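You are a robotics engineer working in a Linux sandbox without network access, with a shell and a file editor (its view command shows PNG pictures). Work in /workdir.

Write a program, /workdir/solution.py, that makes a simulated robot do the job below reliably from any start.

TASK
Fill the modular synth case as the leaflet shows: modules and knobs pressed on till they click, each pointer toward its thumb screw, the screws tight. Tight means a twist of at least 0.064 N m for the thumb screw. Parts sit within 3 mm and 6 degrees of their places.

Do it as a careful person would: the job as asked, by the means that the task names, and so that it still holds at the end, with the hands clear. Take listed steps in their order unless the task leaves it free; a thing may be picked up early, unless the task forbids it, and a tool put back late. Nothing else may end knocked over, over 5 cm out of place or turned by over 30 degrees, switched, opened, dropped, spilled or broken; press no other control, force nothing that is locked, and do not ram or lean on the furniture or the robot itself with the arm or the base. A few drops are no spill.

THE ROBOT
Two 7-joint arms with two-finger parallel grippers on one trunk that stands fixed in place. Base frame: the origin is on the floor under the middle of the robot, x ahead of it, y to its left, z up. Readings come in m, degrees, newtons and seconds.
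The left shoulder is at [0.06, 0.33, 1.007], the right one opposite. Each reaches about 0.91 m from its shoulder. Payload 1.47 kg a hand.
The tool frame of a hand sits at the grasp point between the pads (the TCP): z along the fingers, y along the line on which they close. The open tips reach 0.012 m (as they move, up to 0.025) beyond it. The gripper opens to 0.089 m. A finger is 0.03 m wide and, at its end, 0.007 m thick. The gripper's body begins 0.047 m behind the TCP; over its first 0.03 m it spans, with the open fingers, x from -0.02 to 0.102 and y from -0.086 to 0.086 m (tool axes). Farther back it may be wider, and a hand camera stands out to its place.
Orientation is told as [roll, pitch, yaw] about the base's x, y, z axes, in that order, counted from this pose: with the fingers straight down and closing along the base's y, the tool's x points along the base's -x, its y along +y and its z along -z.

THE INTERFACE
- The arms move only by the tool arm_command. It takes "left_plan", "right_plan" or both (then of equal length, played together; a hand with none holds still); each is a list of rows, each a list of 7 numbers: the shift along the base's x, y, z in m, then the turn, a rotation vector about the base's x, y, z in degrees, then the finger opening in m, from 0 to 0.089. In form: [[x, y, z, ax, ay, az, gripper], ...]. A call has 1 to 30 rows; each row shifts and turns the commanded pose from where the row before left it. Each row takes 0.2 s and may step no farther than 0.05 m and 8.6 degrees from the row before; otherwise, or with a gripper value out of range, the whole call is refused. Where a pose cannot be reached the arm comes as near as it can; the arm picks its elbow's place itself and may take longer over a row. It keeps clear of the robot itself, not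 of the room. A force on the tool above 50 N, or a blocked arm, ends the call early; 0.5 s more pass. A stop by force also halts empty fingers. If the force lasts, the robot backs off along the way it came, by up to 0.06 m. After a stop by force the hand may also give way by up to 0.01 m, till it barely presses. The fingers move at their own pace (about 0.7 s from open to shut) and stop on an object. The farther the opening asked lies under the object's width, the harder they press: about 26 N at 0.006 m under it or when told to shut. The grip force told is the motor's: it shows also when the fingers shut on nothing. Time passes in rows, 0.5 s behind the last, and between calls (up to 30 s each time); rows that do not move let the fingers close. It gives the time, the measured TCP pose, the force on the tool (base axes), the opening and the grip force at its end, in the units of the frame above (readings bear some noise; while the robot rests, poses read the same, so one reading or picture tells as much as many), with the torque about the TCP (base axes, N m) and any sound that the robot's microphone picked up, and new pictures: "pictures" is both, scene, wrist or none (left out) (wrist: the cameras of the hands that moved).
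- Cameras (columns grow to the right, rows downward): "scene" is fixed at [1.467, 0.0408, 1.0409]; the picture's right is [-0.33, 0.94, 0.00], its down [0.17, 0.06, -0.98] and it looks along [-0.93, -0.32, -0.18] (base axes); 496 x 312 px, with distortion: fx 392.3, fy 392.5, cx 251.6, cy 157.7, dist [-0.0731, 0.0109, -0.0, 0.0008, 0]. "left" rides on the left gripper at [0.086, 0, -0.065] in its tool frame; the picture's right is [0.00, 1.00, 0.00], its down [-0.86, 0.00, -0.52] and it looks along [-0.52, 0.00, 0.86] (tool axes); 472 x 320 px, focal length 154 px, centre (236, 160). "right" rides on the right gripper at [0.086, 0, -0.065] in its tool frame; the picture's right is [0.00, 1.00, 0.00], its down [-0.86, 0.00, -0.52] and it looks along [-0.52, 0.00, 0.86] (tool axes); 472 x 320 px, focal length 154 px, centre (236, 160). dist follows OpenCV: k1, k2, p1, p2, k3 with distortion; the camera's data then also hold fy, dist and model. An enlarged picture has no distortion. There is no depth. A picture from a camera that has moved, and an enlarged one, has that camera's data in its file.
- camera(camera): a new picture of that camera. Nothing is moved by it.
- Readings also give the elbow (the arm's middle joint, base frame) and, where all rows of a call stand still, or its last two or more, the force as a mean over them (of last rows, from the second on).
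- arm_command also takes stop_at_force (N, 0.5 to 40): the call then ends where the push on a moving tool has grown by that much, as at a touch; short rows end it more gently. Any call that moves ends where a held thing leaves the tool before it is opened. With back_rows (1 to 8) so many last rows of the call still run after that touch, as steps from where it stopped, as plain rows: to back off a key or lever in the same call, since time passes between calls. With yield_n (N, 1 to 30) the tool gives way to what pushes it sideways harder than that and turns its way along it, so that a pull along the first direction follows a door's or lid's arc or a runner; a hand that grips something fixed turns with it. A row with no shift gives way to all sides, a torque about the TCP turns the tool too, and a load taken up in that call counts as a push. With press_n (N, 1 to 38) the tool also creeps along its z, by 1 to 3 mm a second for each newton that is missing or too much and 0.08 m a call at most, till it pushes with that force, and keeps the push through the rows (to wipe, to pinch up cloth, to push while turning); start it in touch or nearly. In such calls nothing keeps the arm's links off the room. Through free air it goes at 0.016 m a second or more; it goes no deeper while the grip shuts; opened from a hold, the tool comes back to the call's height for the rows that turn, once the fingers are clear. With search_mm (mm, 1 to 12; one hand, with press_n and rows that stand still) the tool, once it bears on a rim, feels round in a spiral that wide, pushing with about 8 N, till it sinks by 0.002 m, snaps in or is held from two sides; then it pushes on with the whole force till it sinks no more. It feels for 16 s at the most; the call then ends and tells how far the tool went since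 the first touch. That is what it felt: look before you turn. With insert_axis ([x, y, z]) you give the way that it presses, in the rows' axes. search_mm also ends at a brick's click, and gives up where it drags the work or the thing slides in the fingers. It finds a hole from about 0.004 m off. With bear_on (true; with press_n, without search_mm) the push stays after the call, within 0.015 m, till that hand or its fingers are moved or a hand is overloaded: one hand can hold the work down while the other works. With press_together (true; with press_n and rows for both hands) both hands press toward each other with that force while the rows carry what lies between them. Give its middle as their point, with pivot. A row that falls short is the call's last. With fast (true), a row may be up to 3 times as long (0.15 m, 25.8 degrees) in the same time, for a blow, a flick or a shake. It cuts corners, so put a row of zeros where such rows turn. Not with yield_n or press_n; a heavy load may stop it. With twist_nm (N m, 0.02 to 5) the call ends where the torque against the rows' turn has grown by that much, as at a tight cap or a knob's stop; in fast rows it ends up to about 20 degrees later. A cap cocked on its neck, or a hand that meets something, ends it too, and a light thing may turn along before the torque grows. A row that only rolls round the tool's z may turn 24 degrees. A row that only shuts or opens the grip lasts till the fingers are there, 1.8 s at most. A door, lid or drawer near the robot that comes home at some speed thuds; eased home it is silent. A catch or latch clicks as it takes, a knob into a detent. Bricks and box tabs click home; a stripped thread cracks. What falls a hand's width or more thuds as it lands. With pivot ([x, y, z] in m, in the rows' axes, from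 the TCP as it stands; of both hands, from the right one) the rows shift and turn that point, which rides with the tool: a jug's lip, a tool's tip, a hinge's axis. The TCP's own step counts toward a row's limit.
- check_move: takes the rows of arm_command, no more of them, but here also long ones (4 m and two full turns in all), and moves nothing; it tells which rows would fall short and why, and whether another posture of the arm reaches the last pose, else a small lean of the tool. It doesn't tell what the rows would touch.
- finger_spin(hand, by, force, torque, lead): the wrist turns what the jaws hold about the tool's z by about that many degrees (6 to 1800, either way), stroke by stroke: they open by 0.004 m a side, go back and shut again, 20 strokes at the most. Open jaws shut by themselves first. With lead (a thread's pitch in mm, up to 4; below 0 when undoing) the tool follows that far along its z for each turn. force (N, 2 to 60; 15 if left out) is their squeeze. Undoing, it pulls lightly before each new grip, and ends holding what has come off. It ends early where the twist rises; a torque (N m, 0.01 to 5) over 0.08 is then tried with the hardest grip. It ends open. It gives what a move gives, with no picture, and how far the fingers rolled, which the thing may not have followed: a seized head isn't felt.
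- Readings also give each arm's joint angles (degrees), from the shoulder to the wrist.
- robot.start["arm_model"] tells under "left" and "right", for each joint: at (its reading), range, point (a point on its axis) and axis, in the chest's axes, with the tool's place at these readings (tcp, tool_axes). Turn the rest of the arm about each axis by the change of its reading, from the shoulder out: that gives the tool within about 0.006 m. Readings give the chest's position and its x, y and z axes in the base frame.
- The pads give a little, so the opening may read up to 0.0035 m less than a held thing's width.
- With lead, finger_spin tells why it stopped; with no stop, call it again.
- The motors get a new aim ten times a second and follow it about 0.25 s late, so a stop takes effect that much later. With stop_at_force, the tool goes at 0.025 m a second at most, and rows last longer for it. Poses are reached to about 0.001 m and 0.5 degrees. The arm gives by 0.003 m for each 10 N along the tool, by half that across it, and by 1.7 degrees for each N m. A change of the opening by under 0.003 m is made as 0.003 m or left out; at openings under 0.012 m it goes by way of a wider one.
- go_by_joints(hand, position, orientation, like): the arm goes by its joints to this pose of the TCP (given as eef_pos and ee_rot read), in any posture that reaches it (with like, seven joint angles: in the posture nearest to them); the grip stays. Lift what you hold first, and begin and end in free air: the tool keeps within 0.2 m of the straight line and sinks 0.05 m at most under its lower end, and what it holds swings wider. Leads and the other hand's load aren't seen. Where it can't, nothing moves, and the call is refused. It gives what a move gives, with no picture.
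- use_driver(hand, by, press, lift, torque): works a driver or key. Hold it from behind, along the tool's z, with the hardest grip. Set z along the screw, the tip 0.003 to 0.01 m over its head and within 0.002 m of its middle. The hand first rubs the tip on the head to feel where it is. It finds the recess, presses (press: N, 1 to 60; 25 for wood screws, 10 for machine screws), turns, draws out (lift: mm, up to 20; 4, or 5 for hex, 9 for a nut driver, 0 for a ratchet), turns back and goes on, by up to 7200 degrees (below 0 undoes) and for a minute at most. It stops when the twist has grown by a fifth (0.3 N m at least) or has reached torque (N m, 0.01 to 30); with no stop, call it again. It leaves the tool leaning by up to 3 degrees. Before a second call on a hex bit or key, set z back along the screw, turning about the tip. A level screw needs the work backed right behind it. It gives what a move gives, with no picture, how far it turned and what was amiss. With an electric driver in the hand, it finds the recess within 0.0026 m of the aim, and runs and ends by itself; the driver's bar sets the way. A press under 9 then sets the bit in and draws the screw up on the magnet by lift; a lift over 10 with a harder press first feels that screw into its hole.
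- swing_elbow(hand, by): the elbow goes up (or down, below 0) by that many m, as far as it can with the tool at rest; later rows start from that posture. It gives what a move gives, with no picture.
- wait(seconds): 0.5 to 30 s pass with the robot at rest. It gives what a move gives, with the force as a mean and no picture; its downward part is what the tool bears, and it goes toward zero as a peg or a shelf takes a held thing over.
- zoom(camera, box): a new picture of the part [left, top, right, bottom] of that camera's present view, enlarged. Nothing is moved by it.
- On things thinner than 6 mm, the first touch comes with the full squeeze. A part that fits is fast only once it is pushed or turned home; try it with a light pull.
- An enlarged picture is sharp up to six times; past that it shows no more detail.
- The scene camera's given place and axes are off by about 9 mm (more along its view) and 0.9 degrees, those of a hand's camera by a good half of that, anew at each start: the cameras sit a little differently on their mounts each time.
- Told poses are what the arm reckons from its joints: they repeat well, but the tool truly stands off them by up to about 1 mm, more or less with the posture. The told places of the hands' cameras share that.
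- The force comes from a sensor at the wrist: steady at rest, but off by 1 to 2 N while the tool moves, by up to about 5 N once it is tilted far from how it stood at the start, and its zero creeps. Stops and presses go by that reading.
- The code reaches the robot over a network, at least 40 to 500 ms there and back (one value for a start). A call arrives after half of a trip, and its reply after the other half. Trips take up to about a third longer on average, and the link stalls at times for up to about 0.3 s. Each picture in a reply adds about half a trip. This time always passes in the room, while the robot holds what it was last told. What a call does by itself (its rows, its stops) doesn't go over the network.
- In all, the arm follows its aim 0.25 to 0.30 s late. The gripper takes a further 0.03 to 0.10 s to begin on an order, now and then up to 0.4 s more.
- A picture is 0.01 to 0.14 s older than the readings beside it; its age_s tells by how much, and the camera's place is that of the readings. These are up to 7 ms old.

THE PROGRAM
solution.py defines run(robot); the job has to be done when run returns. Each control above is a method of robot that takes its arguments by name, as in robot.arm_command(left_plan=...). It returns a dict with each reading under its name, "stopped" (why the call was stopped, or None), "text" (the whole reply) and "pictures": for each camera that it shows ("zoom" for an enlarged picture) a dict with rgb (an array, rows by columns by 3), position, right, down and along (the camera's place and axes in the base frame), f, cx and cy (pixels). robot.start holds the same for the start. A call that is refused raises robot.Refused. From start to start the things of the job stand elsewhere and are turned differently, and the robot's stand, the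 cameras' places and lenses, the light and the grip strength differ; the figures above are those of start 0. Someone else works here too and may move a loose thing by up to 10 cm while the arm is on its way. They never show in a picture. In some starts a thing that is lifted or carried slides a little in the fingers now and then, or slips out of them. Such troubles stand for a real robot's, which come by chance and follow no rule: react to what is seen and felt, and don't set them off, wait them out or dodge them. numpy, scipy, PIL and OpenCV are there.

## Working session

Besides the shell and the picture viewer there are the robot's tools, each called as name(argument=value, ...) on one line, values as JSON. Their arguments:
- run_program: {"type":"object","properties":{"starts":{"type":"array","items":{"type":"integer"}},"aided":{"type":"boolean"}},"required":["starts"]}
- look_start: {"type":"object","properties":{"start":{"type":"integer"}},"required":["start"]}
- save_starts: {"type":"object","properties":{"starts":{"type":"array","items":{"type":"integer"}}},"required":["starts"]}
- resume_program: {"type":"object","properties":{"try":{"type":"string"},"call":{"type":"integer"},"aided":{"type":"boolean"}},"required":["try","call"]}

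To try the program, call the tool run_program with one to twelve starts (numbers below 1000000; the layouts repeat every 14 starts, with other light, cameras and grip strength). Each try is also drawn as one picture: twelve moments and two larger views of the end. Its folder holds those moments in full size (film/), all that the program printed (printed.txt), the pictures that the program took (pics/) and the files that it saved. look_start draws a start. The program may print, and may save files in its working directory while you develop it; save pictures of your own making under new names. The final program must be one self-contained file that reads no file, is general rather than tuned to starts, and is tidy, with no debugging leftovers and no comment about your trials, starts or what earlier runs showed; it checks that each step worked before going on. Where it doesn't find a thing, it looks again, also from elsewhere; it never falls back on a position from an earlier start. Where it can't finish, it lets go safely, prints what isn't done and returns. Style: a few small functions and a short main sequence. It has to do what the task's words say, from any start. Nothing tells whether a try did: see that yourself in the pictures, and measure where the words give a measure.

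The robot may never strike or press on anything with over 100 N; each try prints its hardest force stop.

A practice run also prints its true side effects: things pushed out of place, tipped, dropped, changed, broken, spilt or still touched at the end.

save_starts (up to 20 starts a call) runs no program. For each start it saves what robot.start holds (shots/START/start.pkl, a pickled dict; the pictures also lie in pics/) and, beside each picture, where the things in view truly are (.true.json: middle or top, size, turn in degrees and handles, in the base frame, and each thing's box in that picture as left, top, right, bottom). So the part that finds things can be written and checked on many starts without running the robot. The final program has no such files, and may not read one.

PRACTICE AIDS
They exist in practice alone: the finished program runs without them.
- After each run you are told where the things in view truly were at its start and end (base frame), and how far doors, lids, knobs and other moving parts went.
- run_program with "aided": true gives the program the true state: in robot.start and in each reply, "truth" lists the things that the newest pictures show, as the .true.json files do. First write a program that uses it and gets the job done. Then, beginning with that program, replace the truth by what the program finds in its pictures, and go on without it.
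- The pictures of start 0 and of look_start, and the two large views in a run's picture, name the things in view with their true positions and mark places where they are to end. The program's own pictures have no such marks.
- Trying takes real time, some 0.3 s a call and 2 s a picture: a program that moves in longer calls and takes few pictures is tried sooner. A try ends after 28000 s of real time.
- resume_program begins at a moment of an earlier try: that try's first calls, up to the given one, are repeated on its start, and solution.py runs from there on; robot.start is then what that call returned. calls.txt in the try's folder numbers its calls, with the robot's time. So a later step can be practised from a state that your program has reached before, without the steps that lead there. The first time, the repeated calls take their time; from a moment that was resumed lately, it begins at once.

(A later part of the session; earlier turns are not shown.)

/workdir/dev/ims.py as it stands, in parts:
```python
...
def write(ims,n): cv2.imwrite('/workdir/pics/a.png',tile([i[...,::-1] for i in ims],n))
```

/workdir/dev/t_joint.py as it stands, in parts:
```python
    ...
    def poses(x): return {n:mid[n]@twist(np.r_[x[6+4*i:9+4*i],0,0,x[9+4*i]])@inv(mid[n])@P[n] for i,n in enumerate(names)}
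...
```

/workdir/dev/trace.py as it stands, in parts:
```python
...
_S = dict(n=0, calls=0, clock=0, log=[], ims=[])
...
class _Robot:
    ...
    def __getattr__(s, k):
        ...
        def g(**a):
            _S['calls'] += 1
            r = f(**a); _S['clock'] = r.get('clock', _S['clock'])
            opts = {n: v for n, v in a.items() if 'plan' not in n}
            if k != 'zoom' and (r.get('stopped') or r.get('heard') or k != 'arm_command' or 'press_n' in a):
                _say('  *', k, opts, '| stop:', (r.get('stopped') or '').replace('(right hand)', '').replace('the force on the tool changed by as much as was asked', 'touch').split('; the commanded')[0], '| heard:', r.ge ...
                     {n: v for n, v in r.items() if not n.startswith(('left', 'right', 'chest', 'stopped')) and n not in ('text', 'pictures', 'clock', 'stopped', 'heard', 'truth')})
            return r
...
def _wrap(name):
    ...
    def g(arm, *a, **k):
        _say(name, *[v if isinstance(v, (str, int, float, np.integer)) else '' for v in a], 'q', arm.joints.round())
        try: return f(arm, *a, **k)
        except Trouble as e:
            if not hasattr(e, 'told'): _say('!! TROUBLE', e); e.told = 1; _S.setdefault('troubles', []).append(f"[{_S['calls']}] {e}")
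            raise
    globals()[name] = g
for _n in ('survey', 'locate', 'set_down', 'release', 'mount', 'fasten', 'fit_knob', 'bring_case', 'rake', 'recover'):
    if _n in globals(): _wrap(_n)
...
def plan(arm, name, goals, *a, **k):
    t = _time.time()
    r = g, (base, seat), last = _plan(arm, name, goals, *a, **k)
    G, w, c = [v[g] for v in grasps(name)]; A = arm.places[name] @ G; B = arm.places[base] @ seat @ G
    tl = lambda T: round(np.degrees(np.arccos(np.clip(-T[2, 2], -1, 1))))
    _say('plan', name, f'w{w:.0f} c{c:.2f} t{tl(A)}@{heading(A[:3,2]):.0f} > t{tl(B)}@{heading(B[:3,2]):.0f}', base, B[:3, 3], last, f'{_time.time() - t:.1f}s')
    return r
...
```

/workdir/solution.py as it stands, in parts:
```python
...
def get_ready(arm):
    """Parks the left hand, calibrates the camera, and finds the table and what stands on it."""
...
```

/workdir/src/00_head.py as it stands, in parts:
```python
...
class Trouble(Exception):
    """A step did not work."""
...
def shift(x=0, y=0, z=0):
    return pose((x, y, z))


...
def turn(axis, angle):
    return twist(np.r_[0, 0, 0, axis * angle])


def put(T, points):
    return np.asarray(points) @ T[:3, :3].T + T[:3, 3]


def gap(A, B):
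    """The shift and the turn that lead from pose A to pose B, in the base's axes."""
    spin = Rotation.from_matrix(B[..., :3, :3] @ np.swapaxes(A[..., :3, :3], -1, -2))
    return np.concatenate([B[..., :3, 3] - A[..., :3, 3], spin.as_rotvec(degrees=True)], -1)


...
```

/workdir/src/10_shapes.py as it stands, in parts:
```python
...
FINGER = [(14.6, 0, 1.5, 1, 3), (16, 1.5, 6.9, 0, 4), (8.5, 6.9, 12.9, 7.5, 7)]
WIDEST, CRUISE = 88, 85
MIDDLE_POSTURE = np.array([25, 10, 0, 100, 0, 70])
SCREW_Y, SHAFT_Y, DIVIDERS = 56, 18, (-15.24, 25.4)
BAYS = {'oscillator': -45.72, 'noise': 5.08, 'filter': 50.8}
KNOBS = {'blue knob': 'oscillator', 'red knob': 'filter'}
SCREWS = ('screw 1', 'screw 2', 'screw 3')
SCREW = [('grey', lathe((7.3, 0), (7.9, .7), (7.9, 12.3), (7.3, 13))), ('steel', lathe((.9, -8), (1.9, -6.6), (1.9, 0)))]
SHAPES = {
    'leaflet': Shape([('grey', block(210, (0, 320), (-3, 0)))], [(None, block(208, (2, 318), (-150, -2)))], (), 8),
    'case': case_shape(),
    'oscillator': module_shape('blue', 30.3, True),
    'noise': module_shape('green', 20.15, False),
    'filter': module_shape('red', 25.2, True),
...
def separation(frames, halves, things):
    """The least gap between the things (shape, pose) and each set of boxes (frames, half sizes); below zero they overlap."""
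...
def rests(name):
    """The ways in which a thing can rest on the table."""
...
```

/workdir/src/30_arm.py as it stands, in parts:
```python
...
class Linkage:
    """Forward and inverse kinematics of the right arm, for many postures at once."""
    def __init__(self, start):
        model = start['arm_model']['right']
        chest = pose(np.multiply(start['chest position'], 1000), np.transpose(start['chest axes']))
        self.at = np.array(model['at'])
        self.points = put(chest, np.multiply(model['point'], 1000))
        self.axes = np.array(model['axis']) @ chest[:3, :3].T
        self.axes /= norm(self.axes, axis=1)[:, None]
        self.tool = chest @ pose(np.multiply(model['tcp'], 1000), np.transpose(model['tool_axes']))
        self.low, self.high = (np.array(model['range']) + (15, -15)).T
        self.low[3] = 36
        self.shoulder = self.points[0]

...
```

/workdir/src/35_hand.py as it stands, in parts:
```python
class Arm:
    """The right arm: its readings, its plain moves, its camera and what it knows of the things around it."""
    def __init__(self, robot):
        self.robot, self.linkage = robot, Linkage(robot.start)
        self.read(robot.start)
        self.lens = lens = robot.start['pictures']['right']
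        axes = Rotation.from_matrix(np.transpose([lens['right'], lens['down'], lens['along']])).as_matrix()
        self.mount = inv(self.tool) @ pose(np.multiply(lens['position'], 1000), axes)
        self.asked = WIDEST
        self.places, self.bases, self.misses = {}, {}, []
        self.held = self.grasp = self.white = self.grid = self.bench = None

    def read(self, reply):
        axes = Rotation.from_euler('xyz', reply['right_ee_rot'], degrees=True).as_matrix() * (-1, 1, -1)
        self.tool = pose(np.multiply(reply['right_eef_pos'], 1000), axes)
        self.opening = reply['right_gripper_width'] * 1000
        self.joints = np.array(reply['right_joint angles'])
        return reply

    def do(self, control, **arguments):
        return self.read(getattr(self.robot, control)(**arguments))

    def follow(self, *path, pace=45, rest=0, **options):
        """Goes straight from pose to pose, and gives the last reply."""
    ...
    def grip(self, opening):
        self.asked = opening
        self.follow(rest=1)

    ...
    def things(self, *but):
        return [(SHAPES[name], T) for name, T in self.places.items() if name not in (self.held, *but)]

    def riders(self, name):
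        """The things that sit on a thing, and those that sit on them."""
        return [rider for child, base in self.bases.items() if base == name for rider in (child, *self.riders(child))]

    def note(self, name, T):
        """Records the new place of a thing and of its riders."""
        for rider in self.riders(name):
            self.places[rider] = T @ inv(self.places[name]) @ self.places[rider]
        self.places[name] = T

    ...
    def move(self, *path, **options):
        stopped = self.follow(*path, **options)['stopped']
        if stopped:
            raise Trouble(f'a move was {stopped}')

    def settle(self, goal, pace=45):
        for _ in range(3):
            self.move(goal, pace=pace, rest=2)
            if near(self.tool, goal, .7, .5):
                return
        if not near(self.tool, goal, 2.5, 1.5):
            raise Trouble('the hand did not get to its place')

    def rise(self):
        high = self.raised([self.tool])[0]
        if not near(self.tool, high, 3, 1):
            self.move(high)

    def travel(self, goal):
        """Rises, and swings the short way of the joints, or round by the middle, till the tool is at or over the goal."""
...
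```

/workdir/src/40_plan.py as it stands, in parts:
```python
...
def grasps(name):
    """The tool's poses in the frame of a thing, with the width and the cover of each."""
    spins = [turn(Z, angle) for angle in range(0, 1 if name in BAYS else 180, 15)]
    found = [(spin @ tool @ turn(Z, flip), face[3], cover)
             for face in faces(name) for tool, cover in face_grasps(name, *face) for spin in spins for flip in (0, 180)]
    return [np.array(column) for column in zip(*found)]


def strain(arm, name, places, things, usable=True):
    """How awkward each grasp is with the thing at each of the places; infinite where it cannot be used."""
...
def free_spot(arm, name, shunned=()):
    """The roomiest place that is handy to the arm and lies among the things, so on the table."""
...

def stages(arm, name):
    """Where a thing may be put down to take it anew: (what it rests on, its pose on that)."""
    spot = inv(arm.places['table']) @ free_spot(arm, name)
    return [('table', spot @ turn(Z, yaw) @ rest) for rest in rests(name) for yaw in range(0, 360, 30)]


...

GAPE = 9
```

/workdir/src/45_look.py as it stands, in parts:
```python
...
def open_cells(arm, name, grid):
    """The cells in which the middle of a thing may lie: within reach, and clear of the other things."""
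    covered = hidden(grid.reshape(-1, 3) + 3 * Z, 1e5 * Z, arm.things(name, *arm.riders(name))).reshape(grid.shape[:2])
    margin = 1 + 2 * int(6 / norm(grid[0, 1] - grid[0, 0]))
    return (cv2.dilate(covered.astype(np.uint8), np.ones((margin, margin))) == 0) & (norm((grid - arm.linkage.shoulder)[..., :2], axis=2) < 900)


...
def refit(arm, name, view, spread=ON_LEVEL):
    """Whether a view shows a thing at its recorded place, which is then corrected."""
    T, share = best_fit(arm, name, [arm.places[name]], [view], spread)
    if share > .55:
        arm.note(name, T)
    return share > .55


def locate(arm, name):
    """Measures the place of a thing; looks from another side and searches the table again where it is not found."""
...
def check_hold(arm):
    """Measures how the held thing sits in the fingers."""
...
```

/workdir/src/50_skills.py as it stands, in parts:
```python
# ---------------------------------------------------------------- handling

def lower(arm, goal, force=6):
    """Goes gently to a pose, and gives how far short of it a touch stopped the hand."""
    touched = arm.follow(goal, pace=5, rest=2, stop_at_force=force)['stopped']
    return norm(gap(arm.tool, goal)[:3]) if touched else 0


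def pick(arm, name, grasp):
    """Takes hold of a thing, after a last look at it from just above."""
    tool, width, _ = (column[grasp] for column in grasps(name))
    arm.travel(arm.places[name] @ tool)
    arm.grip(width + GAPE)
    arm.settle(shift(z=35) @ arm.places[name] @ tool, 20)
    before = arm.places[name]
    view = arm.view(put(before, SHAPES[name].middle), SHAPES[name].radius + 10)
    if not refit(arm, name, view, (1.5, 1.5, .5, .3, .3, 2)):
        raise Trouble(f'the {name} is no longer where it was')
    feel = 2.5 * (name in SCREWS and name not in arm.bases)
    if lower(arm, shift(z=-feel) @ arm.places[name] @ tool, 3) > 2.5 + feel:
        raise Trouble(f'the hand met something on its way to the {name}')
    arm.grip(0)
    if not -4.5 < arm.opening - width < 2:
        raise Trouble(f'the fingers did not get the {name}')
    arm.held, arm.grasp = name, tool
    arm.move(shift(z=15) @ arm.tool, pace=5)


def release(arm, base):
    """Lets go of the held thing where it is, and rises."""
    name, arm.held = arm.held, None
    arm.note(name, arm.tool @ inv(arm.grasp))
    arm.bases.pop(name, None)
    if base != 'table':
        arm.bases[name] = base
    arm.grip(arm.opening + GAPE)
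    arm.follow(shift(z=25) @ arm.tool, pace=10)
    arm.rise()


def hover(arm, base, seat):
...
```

```bash
cd /workdir && python - <<'E'
p='src/30_arm.py';s=open(p).read()
s=s.replace("self.low[3] = 36","self.low[3] = 30")
open(p,'w').write(s)

p='src/35_hand.py';s=open(p).read()
s=s.replace("self.robot, self.linkage = robot, Linkage(robot.start)","self.robot, self.linkage, self.sounds = robot, Linkage(robot.start), ''")
s=s.replace("""        self.joints = np.array(reply['right_joint angles'])
""","""        self.joints = np.array(reply['right_joint angles'])
        self.sounds += str(reply.get('heard') or '')
""")
s=s.replace('''    def settle(self, goal, pace=45):
        for _ in range(3):
            self.move(goal, pace=pace, rest=2)''','''    def settle(self, goal):
        for _ in range(3):
            self.move(goal, pace=8, rest=2, stop_at_force=10)''')
open(p,'w').write(s)

p='src/40_plan.py';s=open(p).read()
s=s.replace('''def stages(arm, name):''','''def stages(arm, name, shunned=()):''').replace("free_spot(arm, name)\n","free_spot(arm, name, shunned)\n")
s=s.replace('''

GAPE = 9
''','''

def upright_grasps(name):
    tools = grasps(name)[0]
    return (tools[:, 2, 2] < -.999) & (norm(tools[:, :2, 3], axis=1) < .1)


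def holes_handy(arm, cases, reach):
    """Whether the upright hand can turn all screws with the case at each of the poses."""
    holes = cases[:, None] @ np.array([shift(x, SCREW_Y, 40) for x in BAYS.values()])
    clear = separation(holes, np.ones((3, 3)), [(SHAPES['leaflet'], arm.places['leaflet'])]) > 45
    return clear & (norm(holes[..., :2, 3] - arm.linkage.shoulder[:2], axis=2).max(1) < reach)


def plan_slide(arm):
    """The poses along the easiest slide of the case that makes its holes handy, and the small things in its way."""
    lengths, rates = np.arange(0, 300, 8), np.array([0, .15, -.15, .3, -.3, .5, -.5])
    ways = np.array([[[shift(*put(turn(Z, a), d * X)) @ arm.places['case'] @ turn(Z, rate * d) for d in lengths]
                      for rate in rates] for a in range(0, 360, 10)])
    cases, size = ways.reshape(-1, 4, 4), ways.shape[:3]
    cost = np.where(holes_handy(arm, cases, SPIN_REACH - 14).reshape(size), lengths * (1 + 3 * abs(rates[:, None])), np.inf)
    swept = {}
    for name in set(arm.places) - set(arm.bases) - {'case', 'table', 'wall'}:
        gaps = separation(cases[:, None] @ shift(z=22), np.array([[119, 69, 22]]), [(SHAPES[name], arm.places[name])]).reshape(size)
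        swept[name] = np.logical_or.accumulate(gaps < np.minimum(12, gaps[..., :1] - .5), 2)
        cost[swept[name]] += 150 if SHAPES[name].radius < 30 else np.inf
    a, rate, end = best = np.unravel_index(cost.argmin(), size)
    if np.isinf(cost[best]):
        raise Trouble('there is no room to draw the case nearer')
    return ways[a, rate, :end + 1], [name for name in swept if swept[name][best]]
''')
open(p,'w').write(s)

p='src/10_shapes.py';s=open(p).read()
s=s.replace("WIDEST, CRUISE = 88, 85","WIDEST, GAPE, CRUISE, SPIN_REACH = 88, 9, 85, 712")
open(p,'w').write(s)

p='src/45_look.py';s=open(p).read()
s=s.replace("axis=2) < 900)","axis=2) < 930)")
open(p,'w').write(s)

open('src/50_skills.py','w').write('''

# ---------------------------------------------------------------- handling

def lower(arm, goal, force=3):
    """Goes gently to a pose, and gives how far short of it a touch stopped the hand."""
    stopped = arm.follow(goal, pace=5, rest=2, stop_at_force=force)['stopped']
    if stopped and arm.held and arm.opening < 5:
        raise Trouble(f'the {arm.held} slipped out')
    return norm(gap(arm.tool, goal)[:3]) if stopped else 0


def take(arm, name, grasp):
    """Takes hold of a thing, after a last look at it from just above."""
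    tool, width, _ = (column[grasp] for column in grasps(name))
    arm.travel(arm.places[name] @ tool)
    arm.grip(width + GAPE)
    arm.settle(shift(z=35) @ arm.places[name] @ tool)
    view = arm.view(put(arm.places[name], SHAPES[name].middle), SHAPES[name].radius + 10)
    if not refit(arm, name, view, (1.5, 1.5, .5, .3, .3, 2)):
        raise Trouble(f'the {name} is no longer where it was')
    feel = 2.5 * (name in SCREWS and name not in arm.bases)
    if lower(arm, shift(z=-feel) @ arm.places[name] @ tool) > 2.5 + feel:
        raise Trouble(f'the hand met something on its way to the {name}')
    arm.grip(0)
    if not -4.5 < arm.opening - width < 2:
        raise Trouble(f'the fingers did not get the {name}')
    arm.held, arm.grasp = name, tool


def let_go(arm):
    """Eases the arm, opens the fingers a little and rises."""
    arm.follow(rest=3, yield_n=2)
    arm.held = None
    arm.grip(min(arm.opening + GAPE, WIDEST))
    arm.follow(shift(z=25) @ arm.tool, pace=10)
    arm.rise()


def release(arm, base):
    """Leaves the held thing where it is, resting on the base."""
    arm.note(arm.held, arm.tool @ inv(arm.grasp))
    if base != 'table':
        arm.bases[arm.held] = base
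    let_go(arm)


def hover(arm, base, seat):
    """Brings the held thing over its seat, looks at both, and gives the tool's pose for having it in the seat."""
    above = shift(z=48 if arm.held in BAYS else 24)
    arm.travel(arm.places[base] @ seat @ arm.grasp)
    check_hold(arm)
    arm.settle(above @ arm.places[base] @ seat @ arm.grasp)
    if base != 'table':
        view = arm.view(put(arm.places[base], SHAPES[base].middle), SHAPES[base].radius)
        if not refit(arm, base, view):
            raise Trouble(f'the {base} is no longer where it was')
        check_hold(arm)
    goal = arm.places[base] @ seat @ arm.grasp
    arm.settle(above @ goal)
    return goal


def set_down(arm, goal):
    """Puts the held thing on the table."""
    if lower(arm, shift(z=-4) @ goal) > 12:
        raise Trouble(f'the {arm.held} did not get down on the table')
    release(arm, 'table')


def deliver(arm, name, goals, usable=True):
    """Takes a thing, setting it down and taking it anew as needed, till it hangs over a goal; gives the tool's pose there."""
    for _ in range(5):
        locate(arm, name)
        grasp, (base, seat), last = plan(arm, name, goals, usable)
        take(arm, name, grasp)
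        arm.bases.pop(name, None)
        arm.move(shift(z=15) @ arm.tool, pace=5)
        goal = hover(arm, base, seat)
        if last:
            return goal
        set_down(arm, goal)
    raise Trouble(f'the {name} was taken anew too often')


def feel(arm, force):
    """Feels round with the held thing till it sinks into its hole."""
    arm.follow(rest=2, press_n=force, search_mm=3, insert_axis=[0, 0, -1])


def recover(arm):
    """After a trouble: puts down what is still held, opens the fingers and gets clear."""
    arm.follow(rest=2)
    name = arm.held
    if name and arm.opening > 5 and name not in arm.bases:
        arm.move(shift(z=35) @ arm.tool, pace=5)
        seats = stages(arm, name)
        tools = np.array([arm.places[base] @ seat @ arm.grasp for base, seat in seats])
        room, q = arm.rate(tools, arm.opening + GAPE, arm.things())
        goal = tools[np.argmin(norm(q - arm.joints, axis=1) + 1000 * (room < 0) + 3000 * (room < -50))]
        arm.travel(goal)
        set_down(arm, goal)
    elif name and name not in arm.bases:
        middle = put(arm.tool @ inv(arm.grasp), SHAPES[name].middle)
        arm.note(name, shift(*middle[:2], arm.grid[0, 0, 2]) @ rests(name)[0])
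    let_go(arm)


# ---------------------------------------------------------------- the steps of the job

def snap_on(arm, name):
    """Presses a module into its bay, or a knob on its shaft, till it clicks."""
    base, seat = SEATS[name]
    locate(arm, base)
    goal = deliver(arm, name, [(base, seat)])
    arm.sounds = ''
    on_rim = lower(arm, goal) > 18
    for force in (25, 32):
        if on_rim:
            feel(arm, force)
        if 'snap' not in arm.sounds:
            arm.follow(shift(z=-40) @ goal, pace=4, stop_at_force=force)
        on_rim = 'snap' not in arm.sounds
    if on_rim:
        raise Trouble(f'the {name} did not click')
    release(arm, base)
    check_seat(arm, name, base, seat)


def check_seat(arm, name, base, seat):
    locate(arm, name)
    miss = gap(arm.places[base] @ seat, arm.places[name])
    print(name, miss.round(1))


def stand(arm, name):
    """Stands a screw in the farthest free hole of the block, so that it can be taken from above."""
    locate(arm, 'block')
    taken = [put(inv(arm.places['block']) @ arm.places[other], (0, 0, 0))[0] for other in arm.riders('block')]
    holes = [shift(x, 0, 16) for x in (-36, 0, 36) if all(abs(x - other) > 18 for other in taken)]
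    hole = max(holes, key=lambda hole: norm((arm.places['block'] @ hole)[:3, 3] - arm.linkage.shoulder))
    goal = deliver(arm, name, [('block', hole @ shift(z=-3) @ turn(Z, a) @ turn(Y, 5) @ shift(z=4)) for a in range(0, 360, 15)])
    if lower(arm, goal) > 3:
        raise Trouble(f'the {name} did not get into the block')
    release(arm, 'block')
    arm.note(name, arm.places['block'] @ hole)


def bring_case(arm):
    """Draws the case by a module's handle till the upright hand reaches all screw holes."""
    for _ in range(6):
        locate(arm, 'case')
        if holes_handy(arm, arm.places['case'][None], SPIN_REACH)[0]:
            return
        way, blockers = plan_slide(arm)
        for name in blockers:
            set_down(arm, deliver(arm, name, stages(arm, name, [(SHAPES['case'], T) for T in way[::-2]])))
        seat = inv(way[0]) @ arm.places['noise']
        cost = strain(arm, 'noise', way[:1] @ seat, arm.things('noise'))
        cost += strain(arm, 'noise', way[-1:] @ seat, arm.things('case', *arm.riders('case')))
        if np.isinf(cost.min()):
            raise Trouble('no grasp draws the case')
        take(arm, 'noise', cost.argmin())
        arm.move(*way[1:] @ inv(way[0]) @ arm.tool, pace=9, rest=3)
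        arm.note('case', arm.tool @ inv(arm.grasp) @ inv(seat))
        let_go(arm)
    raise Trouble('the case did not come near enough')


def fasten(arm, name):
    """Screws a thumb screw into its module till it is tight."""
    base, seat = SEATS[name]
    if name not in arm.bases:
        stand(arm, name)
    locate(arm, base)
    goal = deliver(arm, name, [(base, seat @ turn(Z, a)) for a in range(0, 360, 30)], upright_grasps(name))
    short = lower(arm, goal)
    feel(arm, 8)
    print(name, 'short', round(short, 1), gap(goal, arm.tool).round(1))
    for _ in range(5):
        if arm.do('finger_spin', hand='right', by=1800, lead=.7, torque=.1)['stopped']:
            break
    else:
        raise Trouble(f'the {name} did not get tight')
    arm.asked = arm.opening
    release(arm, base)
    check_seat(arm, name, base, seat)
''')

p='src/10_shapes.py';s=open(p).read()
s=s.replace("SCREW = [(","""SEATS = {**{name: ('case', shift(x, 0, 8)) for name, x in BAYS.items()},
         **{name: (module, shift(0, SCREW_Y, 31.7)) for name, module in zip(SCREWS, BAYS)},
         **{name: (module, shift(0, SHAFT_Y, 34.5)) for name, module in KNOBS.items()}}
SCREW = [(""")
open(p,'w').write(s)

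p='src/60_main.py';s=open(p).read()
a=s.index('def run')
s=s[:a]+'''def insist(arm, step, *arguments):
    """Does a step, and does it anew after a trouble."""
    for left in range(4, -1, -1):
        try:
            return step(arm, *arguments)
        except Trouble:
            recover(arm)
            if not left:
                raise


def run(robot):
    arm = Arm(robot)
    get_ready(arm)
    for name in BAYS:
        insist(arm, snap_on, name)
    for name in SCREWS:
        insist(arm, stand, name)
    insist(arm, bring_case)
    for name in SCREWS:
        insist(arm, fasten, name)
    for name in KNOBS:
        insist(arm, snap_on, name)
'''
open(p,'w').write(s)

p='dev/trace.py';s=open(p).read()
s=s.replace("('survey', 'locate', 'set_down', 'release', 'mount', 'fasten', 'fit_knob', 'bring_case', 'rake', 'recover')","('survey', 'locate', 'set_down', 'let_go', 'snap_on', 'fasten', 'stand', 'bring_case', 'rake', 'recover')")
s=s.replace("or 'press_n' in a)","or 'press_n' in a or 'yield_n' in a or max(map(abs, r['right_contact_force'])) > 5)")
s=s.replace("f\"[{_S['calls']}] {e}\"","f\"[{_S['calls']}] {str(e).replace('(right hand)', '').split('; the comm')[0]}\"")
open(p,'w').write(s)
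E
cat src/40_plan.py | sed -n 55,85p; ./build.sh dev/trace.py
```

```text
    grid = level_grid(arm.grid.mean((0, 1)), (330, 440), 15).reshape(-1, 3)
    grid = grid[(grid[:, :2] @ arm.bench[:, :2].T + arm.bench[:, 2]).max(1) < -.6 * SHAPES[name].radius]
    frames = np.array([[shift(*point + 8 * Z)] for point in grid])
    room = separation(frames, np.ones((1, 3)), [*arm.things(name, 'table'), *shunned])
    distance = norm((grid - arm.linkage.shoulder)[:, :2], axis=1)
    return shift(*grid[np.argmax(np.minimum(room - SHAPES[name].radius, 60) - .3 * abs(distance - 540))])


def stages(arm, name, shunned=()):
    """Where a thing may be put down to take it anew: (what it rests on, its pose on that)."""
    spot = inv(arm.places['table']) @ free_spot(arm, name, shunned)
    return [('table', spot @ turn(Z, yaw) @ rest) for rest in rests(name) for yaw in range(0, 360, 30)]


def plan(arm, name, goals, usable=True):
    """The grasp and the seat for the next carry toward a goal, which takes a usable grasp; gives whether that seat is a goal."""
    def costs(seats, usable=True):
        return strain(arm, name, [arm.places[base] @ T for base, T in seats], arm.things(name), usable)

    taking = strain(arm, name, [arm.places[name]], arm.things(name))[0]
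    seats, onward, staging = goals, costs(goals, usable & np.isfinite(taking)), None
    for _ in range(4):
        seat, grasp = np.unravel_index(np.argmin(taking + onward), onward.shape)
        if np.isfinite(taking[grasp] + onward[seat, grasp]):
            return grasp, seats[seat], seats is goals
        if staging is None:
            seats, onward = stages(arm, name), costs(goals, usable)
            staging = costs(seats)
        onward = staging + (staging + onward.min(0)).min(1, keepdims=True)
    raise Trouble(f'no grasp takes the {name} there')
```

run_program(starts=[13,12,2,7])

```text
start 13: the program ran to its end; ended at 557 s after 304 calls; force stops 0; side effects: module screw2 on the floor; picture: runs/017_start13/film.png
truly, at the start (base frame, m): modular synth case middle [0.754, -0.237, 0.752], turned 5.0 degrees; oscillator module middle [0.585, -0.052, 0.756], turned -159.0 degrees; noise module middle [0.928, -0.292, 0.756], turned 168.0 degrees; filter module middle [0.463, -0.048, 0.756], turned 172.0 degrees; thumb screw middle [0.589, -0.324, 0.738], turned -157.0 degrees; thumb screw middle [0.483, -0.346, 0.738], turned -39.0 degrees; thumb screw middle [0.702, -0.03, 0.738], turned 175.0 degrees; blue knob middle [0.734, -0.345, 0.738], turned -174.0 degrees; red knob middle [0.425, -0.405, 0.738], turned 32.0 degrees; screw block middle [0.525, -0.272, 0.738], turned 180.0 degrees; modular synth leaflet middle [0.692, -0.475, 0.863], turned -180.0 degrees
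truly, at the end (base frame, m): modular synth case middle [0.754, -0.237, 0.752], turned 5.0 degrees; oscillator module middle [0.709, -0.241, 0.764], turned 5.0 degrees; noise module middle [0.759, -0.237, 0.764], turned 5.0 degrees; filter module middle [0.805, -0.233, 0.765], turned 5.0 degrees; thumb screw middle [0.562, -0.272, 0.748], turned 174.0 degrees; thumb screw middle [1.05, 0.194, 0.008], turned -5.0 degrees; thumb screw middle [0.526, -0.272, 0.748], turned 176.0 degrees; blue knob middle [0.734, -0.345, 0.738], turned -174.0 degrees; red knob middle [0.425, -0.405, 0.738], turned 32.0 degrees; screw block middle [0.525, -0.272, 0.738], turned 180.0 degrees; modular synth leaflet middle [0.692, -0.475, 0.863], turned -180.0 degrees
oscillator [ 0.4 -0.1 -0.4  0.3  0.4 -0.1]
noise [ 0.1 -0.3  0.   0.2  0.2  0. ]
filter [ 1.   0.2 -0.1  0.2  0.8  0.1]
EXC Trouble('the camera cannot get over the screw 3')
troubles: ['[191] a move was stopped in row 11 : the held thing left the tool', '[196] a move was stopped in row 17 : the arm was blocked', '[201] a move was stopped in row 1 : the arm was blocked (forearm on something outside)', '[206] a move was stopped in row 4 : the arm was blocked (forearm on something outside)', '[276] the camera cannot get over the screw 3', '[282] the camera cannot get over the screw 3', '[288] the camera cannot get over the screw 3', '[294] the camera cannot get over the screw 3', '[300] the camera cannot get over the screw 3'] clock 557.4 calls 304

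start 12: the program ran to its end; ended at 388 s after 218 calls; force stops 0; side effects: none; picture: runs/017_start12/film.png
truly, at the start (base frame, m): modular synth case middle [0.806, -0.001, 0.752], turned -16.0 degrees; oscillator module middle [0.61, 0.059, 0.756], turned -5.0 degrees; noise module middle [0.758, -0.179, 0.75], turned -84.0 degrees; filter module middle [0.492, 0.068, 0.756], turned -27.0 degrees; thumb screw middle [0.619, -0.159, 0.738], turned -10.0 degrees; thumb screw middle [0.567, -0.109, 0.738], turned 11.0 degrees; thumb screw middle [0.633, -0.228, 0.738], turned -41.0 degrees; blue knob middle [0.431, -0.086, 0.738], turned 108.0 degrees; red knob middle [0.623, -0.094, 0.738], turned -123.0 degrees; screw block middle [0.525, -0.172, 0.738], turned 180.0 degrees; modular synth leaflet middle [0.69, -0.384, 0.863], turned 180.0 degrees
truly, at the end (base frame, m): modular synth case middle [0.805, -0.001, 0.752], turned -16.0 degrees; oscillator module middle [0.762, 0.012, 0.765], turned -17.0 degrees; noise module middle [0.81, -0.002, 0.765], turned -16.0 degrees; filter module middle [0.854, -0.015, 0.764], turned -16.0 degrees; thumb screw middle [0.561, -0.171, 0.748], turned -175.0 degrees; thumb screw middle [0.567, -0.109, 0.738], turned 11.0 degrees; thumb screw middle [0.633, -0.228, 0.738], turned -41.0 degrees; blue knob middle [0.431, -0.086, 0.738], turned 108.0 degrees; red knob middle [0.623, -0.094, 0.738], turned -123.0 degrees; modular synth leaflet middle [0.69, -0.384, 0.863], turned 180.0 degrees; screw block middle [0.524, -0.172, 0.738], turned -180.0 degrees
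oscillator [ 0.5 -0.   0.1  0.5  0.6 -0.1]
noise [ 0.8 -0.1 -0.4  0.2  0.6 -0. ]
filter [-0.4  0.7 -0.3  0.2 -0.5  0.3]
EXC Trouble('there is no free way')
troubles: ['[158] the screw 1 did not get into the block', '[198] a move was stopped in row 19 : the arm was blocked (forearm on something outside)', '[202] there is no free way', '[206] there is no free way', '[210] there is no free way', '[214] there is no free way'] clock 387.9 calls 218

start 2: the program ran to its end; ended at 1154 s after 376 calls; force stops 0; side effects: none; picture: runs/017_start2/film.png
truly, at the start (base frame, m): modular synth case middle [0.776, -0.121, 0.752], turned -180.0 degrees; oscillator module middle [0.617, 0.033, 0.756], turned -167.0 degrees; noise module middle [0.74, -0.263, 0.75], turned 90.0 degrees; filter module middle [0.502, 0.093, 0.756], turned -146.0 degrees; thumb screw middle [0.502, -0.28, 0.738], turned 21.0 degrees; thumb screw middle [0.606, -0.133, 0.738], turned -29.0 degrees; thumb screw middle [0.44, -0.231, 0.738], turned 97.0 degrees; blue knob middle [0.608, -0.268, 0.738], turned 128.0 degrees; red knob middle [0.57, -0.082, 0.738], turned 95.0 degrees; screw block middle [0.525, -0.222, 0.738], turned 180.0 degrees; modular synth leaflet middle [0.708, -0.43, 0.863], turned 179.0 degrees
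truly, at the end (base frame, m): modular synth case middle [0.711, -0.148, 0.752], turned 171.0 degrees; oscillator module middle [0.756, -0.155, 0.764], turned 171.0 degrees; noise module middle [0.706, -0.147, 0.765], turned 171.0 degrees; filter module middle [0.661, -0.14, 0.764], turned 171.0 degrees; thumb screw middle [0.697, -0.202, 0.773], turned 173.0 degrees; thumb screw middle [0.747, -0.211, 0.773], turned 94.0 degrees; thumb screw middle [0.652, -0.195, 0.773], turned 175.0 degrees; blue knob middle [0.753, -0.173, 0.781], turned 165.0 degrees; red knob middle [0.658, -0.158, 0.781], turned -172.0 degrees; screw block middle [0.525, -0.222, 0.738], turned -180.0 degrees; modular synth leaflet middle [0.708, -0.43, 0.863], turned 179.0 degrees
oscillator [-0.1  0.5 -1.  -0.2  0.   0.1]
noise [-0.1  0.1 -0.4  0.4  0.1  0. ]
filter [ 0.5 -0.  -1.4 -0.4 -0.5  0.6]
screw 1 short 5.4 [-1.2 -1.1  4.9 -0.1 -1.2  0.2]
screw 1 [   0.4   -0.6    0.1    0.1   -1.4 -170.5]
screw 2 short 4.6 [-0.5 -0.2  4.4  0.3 -1.5 -0.1]
screw 2 [  0.5  -0.3   0.1  -4.   -0.4 176.7]
screw 3 short 5.1 [-3.  -1.6  4.5  0.7 -1.5  0.3]
screw 3 [  -1.6   -1.9   -0.3    2.1   -0.3 -178. ]
blue knob [ 0.5  0.8 -0.9  0.4  0.2 -4.1]
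red knob [ 0.1  0.6  2.1  1.4 -0.6 -0.5]
troubles: None clock 1152.9 calls 376

start 7: the program ran to its end; ended at 1474 s after 636 calls; force stops 0; side effects: none; picture: runs/017_start7/film.png
truly, at the start (base frame, m): modular synth case middle [0.77, -0.239, 0.752], turned -92.0 degrees; oscillator module middle [0.568, -0.139, 0.756], turned 3.0 degrees; noise module middle [0.906, -0.2, 0.75], turned -7.0 degrees; filter module middle [0.471, -0.165, 0.756], turned 165.0 degrees; thumb screw middle [0.478, -0.323, 0.738], turned 15.0 degrees; thumb screw middle [0.631, -0.186, 0.738], turned 101.0 degrees; thumb screw middle [0.69, -0.072, 0.738], turned 136.0 degrees; blue knob middle [0.521, -0.347, 0.738], turned 7.0 degrees; red knob middle [0.665, -0.142, 0.738], turned -16.0 degrees; screw block middle [0.525, -0.272, 0.738], turned 180.0 degrees; modular synth leaflet middle [0.69, -0.484, 0.863], turned 180.0 degrees
truly, at the end (base frame, m): modular synth case middle [0.691, -0.228, 0.752], turned -93.0 degrees; oscillator module middle [0.693, -0.183, 0.764], turned -93.0 degrees; noise module middle [0.691, -0.233, 0.765], turned -92.0 degrees; filter module middle [0.689, -0.279, 0.764], turned -93.0 degrees; thumb screw middle [0.746, -0.236, 0.773], turned -174.0 degrees; thumb screw middle [0.749, -0.185, 0.773], turned -174.0 degrees; thumb screw middle [0.744, -0.282, 0.773], turned 79.0 degrees; blue knob middle [0.711, -0.184, 0.781], turned -93.0 degrees; red knob middle [0.574, -0.151, 0.74], turned -113.0 degrees; screw block middle [0.526, -0.273, 0.738], turned -179.0 degrees
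oscillator [ 0.7  0.  -0.7 -0.2 -0.6  0.1]
noise [ 0.7 -0.  -0.4 -0.1 -0.5 -0.1]
filter [ 0.9 -0.4 -2.  -0.3 -0.8 -0.1]
screw 1 short 5.1 [-0.  -0.1  5.   0.3 -1.4  0.2]
screw 1 [ 1.2  0.3  0.3 -1.9 -1.6 92.2]
screw 2 short 4.8 [-0.9 -1.   4.5  0.5 -1.5 -0.1]
screw 2 [ 0.2 -0.8 -0.8  1.5  0.6 92.1]
screw 3 short 5.2 [-2.  -0.6  5.   0.2 -1.6 -0.3]
screw 3 [ -0.4  -0.5   1.1   0.3  -0.6 -32. ]
blue knob [ 2.4 -0.2  2.1  0.7 -1.2 -0.2]
EXC Trouble('the red knob was not found')
troubles: ['[38] a move was stopped in row 1 : the held thing left the tool', '[404] the red knob did not click', '[443] the red knob did not click', '[468] a move was stopped in row 5 : the held thing left the tool', '[550] the red knob was not found', '[632] the red knob was not found'] clock 1474.0 calls 636
```

```bash
cd /workdir; cat > dev/tr.sh <<'E'
#!/bin/bash
# tr.sh run start from to [width]
grep -v "^ " runs/$(printf %03d $1)_start$2/trace.txt | awk -v a=$3 -v b=$4 '{n=substr($1,2)+0; if (n>=a && n<=b) print}' | sed 's/  */ /g; s/| heard: None //; s/| stop: |//; s/ {}$//; s/arm_command//' | cut -c1-${5:-230}
E
chmod +x dev/tr.sh; dev/tr.sh 17 13 176 210; echo; dev/tr.sh 17 12 140 203
```

```text
[178 t341] locate screw 2 q [ 157. -42. -117. 106. -44. 60. 28.]
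[180 t346] fit 37 screw 2 0.92 [527.9 -59.4 737.1] d [-0.6 2.3 0.1 0.1 0.3 0. ]
[180 t346] plan screw 2 w16 c0.61 t10@-150 > t75@-0 block [ 507.8 -271.8 769.8] True 0.1s
[186 t357] fit 38 screw 2 0.96 [527.8 -59.9 737.4] d [-0. -0.5 0.3 -0. 0. 0.1]
[187 t360] *  {'stop_at_force': 3} | stop: stopped in row 10 : touch F [-0.9, 0.2, 1.4] T [-0.05, -0.07, 0.02] p [0.5447, -0.0494, 0.7571] w 0.0244 q [169.7, -56.8, -125.7, 91.2, -46.5, 69.0, 27.0]
[191 t366] *  {} | stop: stopped in row 11 : the held thing left the tool | heard: thud F [0.3, 0.6, 0.4] T [-0.1, 0.06, -0.03] p [0.5699, 0.0295, 1.0839] w 0.0 q [134.5, -21.7, -92.5, 111.3, -41.4, 30.3, 48.2]
[191 t366] !! TROUBLE a move was stopped in row 11 (right hand): the held thing left the tool; the commanded pose is now the measured one
[191 t366] recover q [134. -22. -92. 111. -41. 30. 48.]
[192 t367] *  {}  heard: thud, thud F [0.1, 0.7, 0.4] T [-0.1, 0.05, -0.04] p [0.5699, 0.0298, 1.0839] w 0.0 q [134.6, -21.8, -92.4, 111.2, -41.4, 30.4, 48.1]
[192 t367] let_go q [135. -22. -92. 111. -41. 30. 48.]
[193 t368] *  {'yield_n': 2} | stop: F [0.1, 0.8, 0.3] T [-0.1, 0.04, -0.05] p [0.5698, 0.0299, 1.0839] w 0.0 q [134.6, -21.8, -92.4, 111.2, -41.4, 30.4, 48.1]
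[195 t370] stand screw 2 q [133. -22. -89. 108. -39. 34. 46.]
[195 t370] locate block q [133. -22. -89. 108. -39. 34. 46.]
[196 t374] *  {} | stop: stopped in row 17 : the arm was blocked F [0.1, 0.7, 0.3] T [-0.1, 0.04, -0.03] p [0.4895, -0.2327, 0.9028] w 0.01 q [84.2, -34.8, -71.6, 144.3, -57.0, 38.7, 43.2] {'the right forearm leant on something, u
[196 t374] !! TROUBLE a move was stopped in row 17 (right hand): the arm was blocked; the commanded pose is now the measured one
[196 t374] recover q [ 84. -35. -72. 144. -57. 39. 43.]
[197 t376] let_go q [ 84. -35. -72. 144. -57. 39. 43.]
[198 t377] *  {'yield_n': 2} | stop: F [0.1, 0.8, 0.4] T [-0.11, 0.04, -0.04] p [0.4896, -0.2328, 0.9028] w 0.01 q [84.2, -34.8, -71.6, 144.3, -56.9, 38.7, 43.2] {'the right forearm leant on something, up to 8 N': '', 'stops so fa
[200 t379] stand screw 2 q [ 82. -36. -66. 143. -54. 43. 41.]
[200 t379] locate block q [ 82. -36. -66. 143. -54. 43. 41.]
[201 t381] *  {} | stop: stopped in row 1 : the arm was blocked (forearm on something outside) F [0.2, 0.9, 0.0] T [-0.12, 0.04, -0.05] p [0.4888, -0.2289, 0.9282] w 0.0188 q [79.8, -33.4, -64.4, 143.1, -51.1, 41.2, 39.2] {'the ri
[201 t381] !! TROUBLE a move was stopped in row 1 (right hand): the arm was blocked (forearm on something outside); the commanded pose is now the measured one
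[201 t381] recover q [ 80. -33. -64. 143. -51. 41. 39.]
[202 t382] let_go q [ 80. -33. -64. 143. -51. 41. 39.]
[203 t383] *  {'yield_n': 2} | stop: F [0.1, 0.7, 0.4] T [-0.1, 0.05, -0.03] p [0.4888, -0.229, 0.9281] w 0.0188 q [79.8, -33.4, -64.4, 143.1, -51.2, 41.2, 39.3] {'hardest press of base, trunk or arm so far': '87 N', 'stops so far
[205 t386] stand screw 2 q [ 78. -36. -60. 141. -49. 46. 38.]
[205 t386] locate block q [ 78. -36. -60. 141. -49. 46. 38.]
[206 t388] *  {} | stop: stopped in row 4 : the arm was blocked (forearm on something outside) F [0.3, 0.5, 0.2] T [-0.07, 0.06, -0.02] p [0.4778, -0.2245, 0.9623] w 0.0281 q [73.1, -35.4, -54.0, 143.0, -47.4, 45.7, 36.3] {'the ri
[206 t388] !! TROUBLE a move was stopped in row 4 (right hand): the arm was blocked (forearm on something outside); the commanded pose is now the measured one
[206 t388] recover q [ 73. -35. -54. 143. -47. 46. 36.]
[207 t389] let_go q [ 73. -36. -54. 143. -48. 46. 36.]
[208 t390] *  {'yield_n': 2} | stop: F [0.2, 0.5, 0.3] T [-0.07, 0.05, -0.02] p [0.4778, -0.2244, 0.9624] w 0.0281 q [73.1, -35.5, -54.0, 143.1, -47.5, 45.7, 36.3] {'hardest press of base, trunk or arm so far': '87 N', 'stops so f
[210 t393] stand screw 2 q [ 72. -37. -51. 141. -45. 50. 35.]
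[210 t393] locate block q [ 72. -37. -51. 141. -45. 50. 35.]

[142 t256] fit 28 screw 1 0.94 [ 618.5 -158.5 737.9] d [-0.5 -0. -0. -0. -0. -0.4]
[143 t258] *  {'stop_at_force': 3} | stop: stopped in row 9 : touch F [0.2, 0.3, 0.4] T [-0.08, 0.05, -0.01] p [0.5993, -0.1549, 0.7575] w 0.0252 q [-15.4, 38.7, 36.4, 111.2, -47.6, 35.6, -117.8]
[149 t270] fit 29 screw 1 held 0.86 [ 561.6 -171.8 829.6] d [ 0.2 0. -0.6 0. -0.3 -0.3]
[153 t276] fit 30 block 1.00 [ 525.8 -171.5 737.5] d [ 0.6 0.6 -0. -0. 0. 0.1]
[154 t276] fit 31 screw 1 held 0.85 [ 561.7 -171.1 773.2] d [-0. -0. 0. -0. 0. -0.3]
[158 t282] *  {'stop_at_force': 3} | stop: stopped in row 5 : touch F [0.6, -1.2, 4.6] T [-0.04, 0.2, 0.08] p [0.5445, -0.1728, 0.7782] w 0.016 q [10.3, 26.4, 8.7, 147.6, -175.4, 69.1, 175.1]
[158 t282] !! TROUBLE the screw 1 did not get into the block
[158 t282] recover q [ 10. 26. 9. 148. -175. 69. 175.]
[159 t283] *  {} | stop: F [-1.1, -1.2, 7.0] T [-0.04, 0.2, 0.06] p [0.5446, -0.1726, 0.7781] w 0.016 q [10.3, 26.5, 8.7, 147.6, -175.5, 69.1, 175.2]
[162 t292] set_down q [ 9. 15. 25. 125. -4. 32. 156.]
[163 t296] *  {'stop_at_force': 3} | stop: stopped in row 19 : touch F [0.1, 0.2, 1.2] T [-0.02, 0.07, 0.0] p [0.4882, -0.0345, 0.7577] w 0.016 q [12.6, 26.7, 20.1, 125.8, -12.7, 20.3, 161.3]
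[163 t296] let_go q [ 13. 27. 20. 126. -13. 20. 161.]
[164 t298] *  {'yield_n': 2} | stop: F [0.2, 0.1, 0.7] T [-0.03, 0.07, 0.01] p [0.4884, -0.0346, 0.7577] w 0.016 q [12.6, 26.7, 20.0, 125.7, -12.7, 20.3, 161.3]
[167 t301] let_go q [ 9. 15. 25. 125. -4. 32. 156.]
[168 t302] *  {'yield_n': 2} | stop: F [0.2, 0.0, 0.9] T [-0.02, 0.04, 0.0] p [0.4877, -0.0345, 0.8421] w 0.0248 q [8.8, 15.1, 25.1, 124.9, -4.4, 32.0, 156.0]
[170 t305] stand screw 1 q [ 8. 12. 26. 124. -2. 36. 155.]
[170 t305] locate block q [ 8. 12. 26. 124. -2. 36. 155.]
[172 t310] fit 32 block 1.00 [ 525.1 -171.6 737.3] d [-0.7 -0.1 -0.2 -0. 0. 0. ]
[172 t310] locate screw 1 q [ -2. -7. 22. 151. 6. 20. -5.]
[174 t313] fit 33 screw 1 0.92 [500.7 -18.4 737.9] d [ 2.2 -1.4 0.2 0.2 0.1 -0.4]
[174 t313] plan screw 1 w16 c0.61 t10@60 > t75@15 block [ 544.2 -176.1 770.1] True 0.1s
[178 t323] fit 34 screw 1 0.97 [500.4 -18.7 737.9] d [-0.3 -0.3 0. -0. -0. 0.2]
[179 t326] *  {'stop_at_force': 3} | stop: stopped in row 10 : touch F [0.3, 0.2, 1.3] T [-0.04, 0.08, 0.01] p [0.4907, -0.0354, 0.7575] w 0.0248 q [23.0, 25.8, 10.2, 125.1, 1.3, 20.9, 150.7]
[184 t337] fit 35 screw 1 held 0.90 [ 561.6 -171.1 831.1] d [-0. -0.1 -0.3 -0.3 -0.4 -0.1]
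[186 t340] fit 36 block 1.00 [ 525.1 -171.5 737.3] d [-0. 0.1 -0. 0. 0. -0.1]
[187 t340] fit 37 screw 1 held 0.90 [ 561.7 -171.9 772.3] d [ 0. 0. -0. -0. -0. -0.2]
[189 t344] let_go q [ 82. 93. -55. 142. 18. -78. 75.]
[190 t345] *  {'yield_n': 2} | stop: F [0.1, -0.5, 1.7] T [-0.05, 0.25, 0.06] p [0.5445, -0.1757, 0.7704] w 0.0157 q [81.5, 93.4, -54.9, 142.3, 18.1, -78.4, 75.2]
[193 t349] stand screw 2 q [ 84. 84. -67. 150. 4. -79. 76.]
[193 t349] locate block q [ 84. 84. -67. 150. 4. -79. 76.]
[195 t353] fit 38 block 1.00 [ 525. -171.8 737.5] d [-0.1 -0.3 0.2 0. -0. 0. ]
[195 t353] locate screw 2 q [ 152. 9. -131. 150. 17. 21. -13.]
[197 t359] fit 39 screw 2 0.95 [ 632.8 -227.3 737.8] d [-2.3 0.3 3. 0. 0. -3. ]
[197 t359] plan screw 2 w16 c0.61 t10@138 > t75@15 block [ 508.1 -176.4 770.3] True 0.5s
[198 t365] *  {} | stop: stopped in row 19 : the arm was blocked (forearm on something outside) F [0.5, 0.4, 0.1] T [-0.07, 0.06, -0.02] p [0.6536, -0.2455, 0.899] w 0.0248 q [157.9, -33.9, -138.1, 90.9, -32.1, 65.1, 61.3] {'the r
[198 t365] !! TROUBLE a move was stopped in row 19 (right hand): the arm was blocked (forearm on something outside); the commanded pose is now the measured one
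[198 t365] recover q [ 158. -34. -138. 91. -32. 65. 61.]
[199 t366] let_go q [ 158. -34. -138. 91. -32. 65. 61.]
[200 t367] *  {'yield_n': 2} | stop: F [0.4, 0.5, 0.3] T [-0.06, 0.07, -0.01] p [0.6535, -0.2452, 0.8991] w 0.0248 q [157.7, -33.9, -138.0, 91.0, -32.1, 65.0, 61.2] {'hardest press of base, trunk or arm so far': '31 N', 'stops so 
[202 t369] stand screw 2 q [ 155. -34. -133. 89. -33. 69. 62.]
[202 t369] locate block q [ 155. -34. -133. 89. -33. 69. 62.]
[202 t369] !! TROUBLE there is no free way
[202 t369] recover q [ 155. -34. -133. 89. -33. 69. 62.]
[203 t370] let_go q [ 155. -34. -133. 89. -33. 69. 62.]
```

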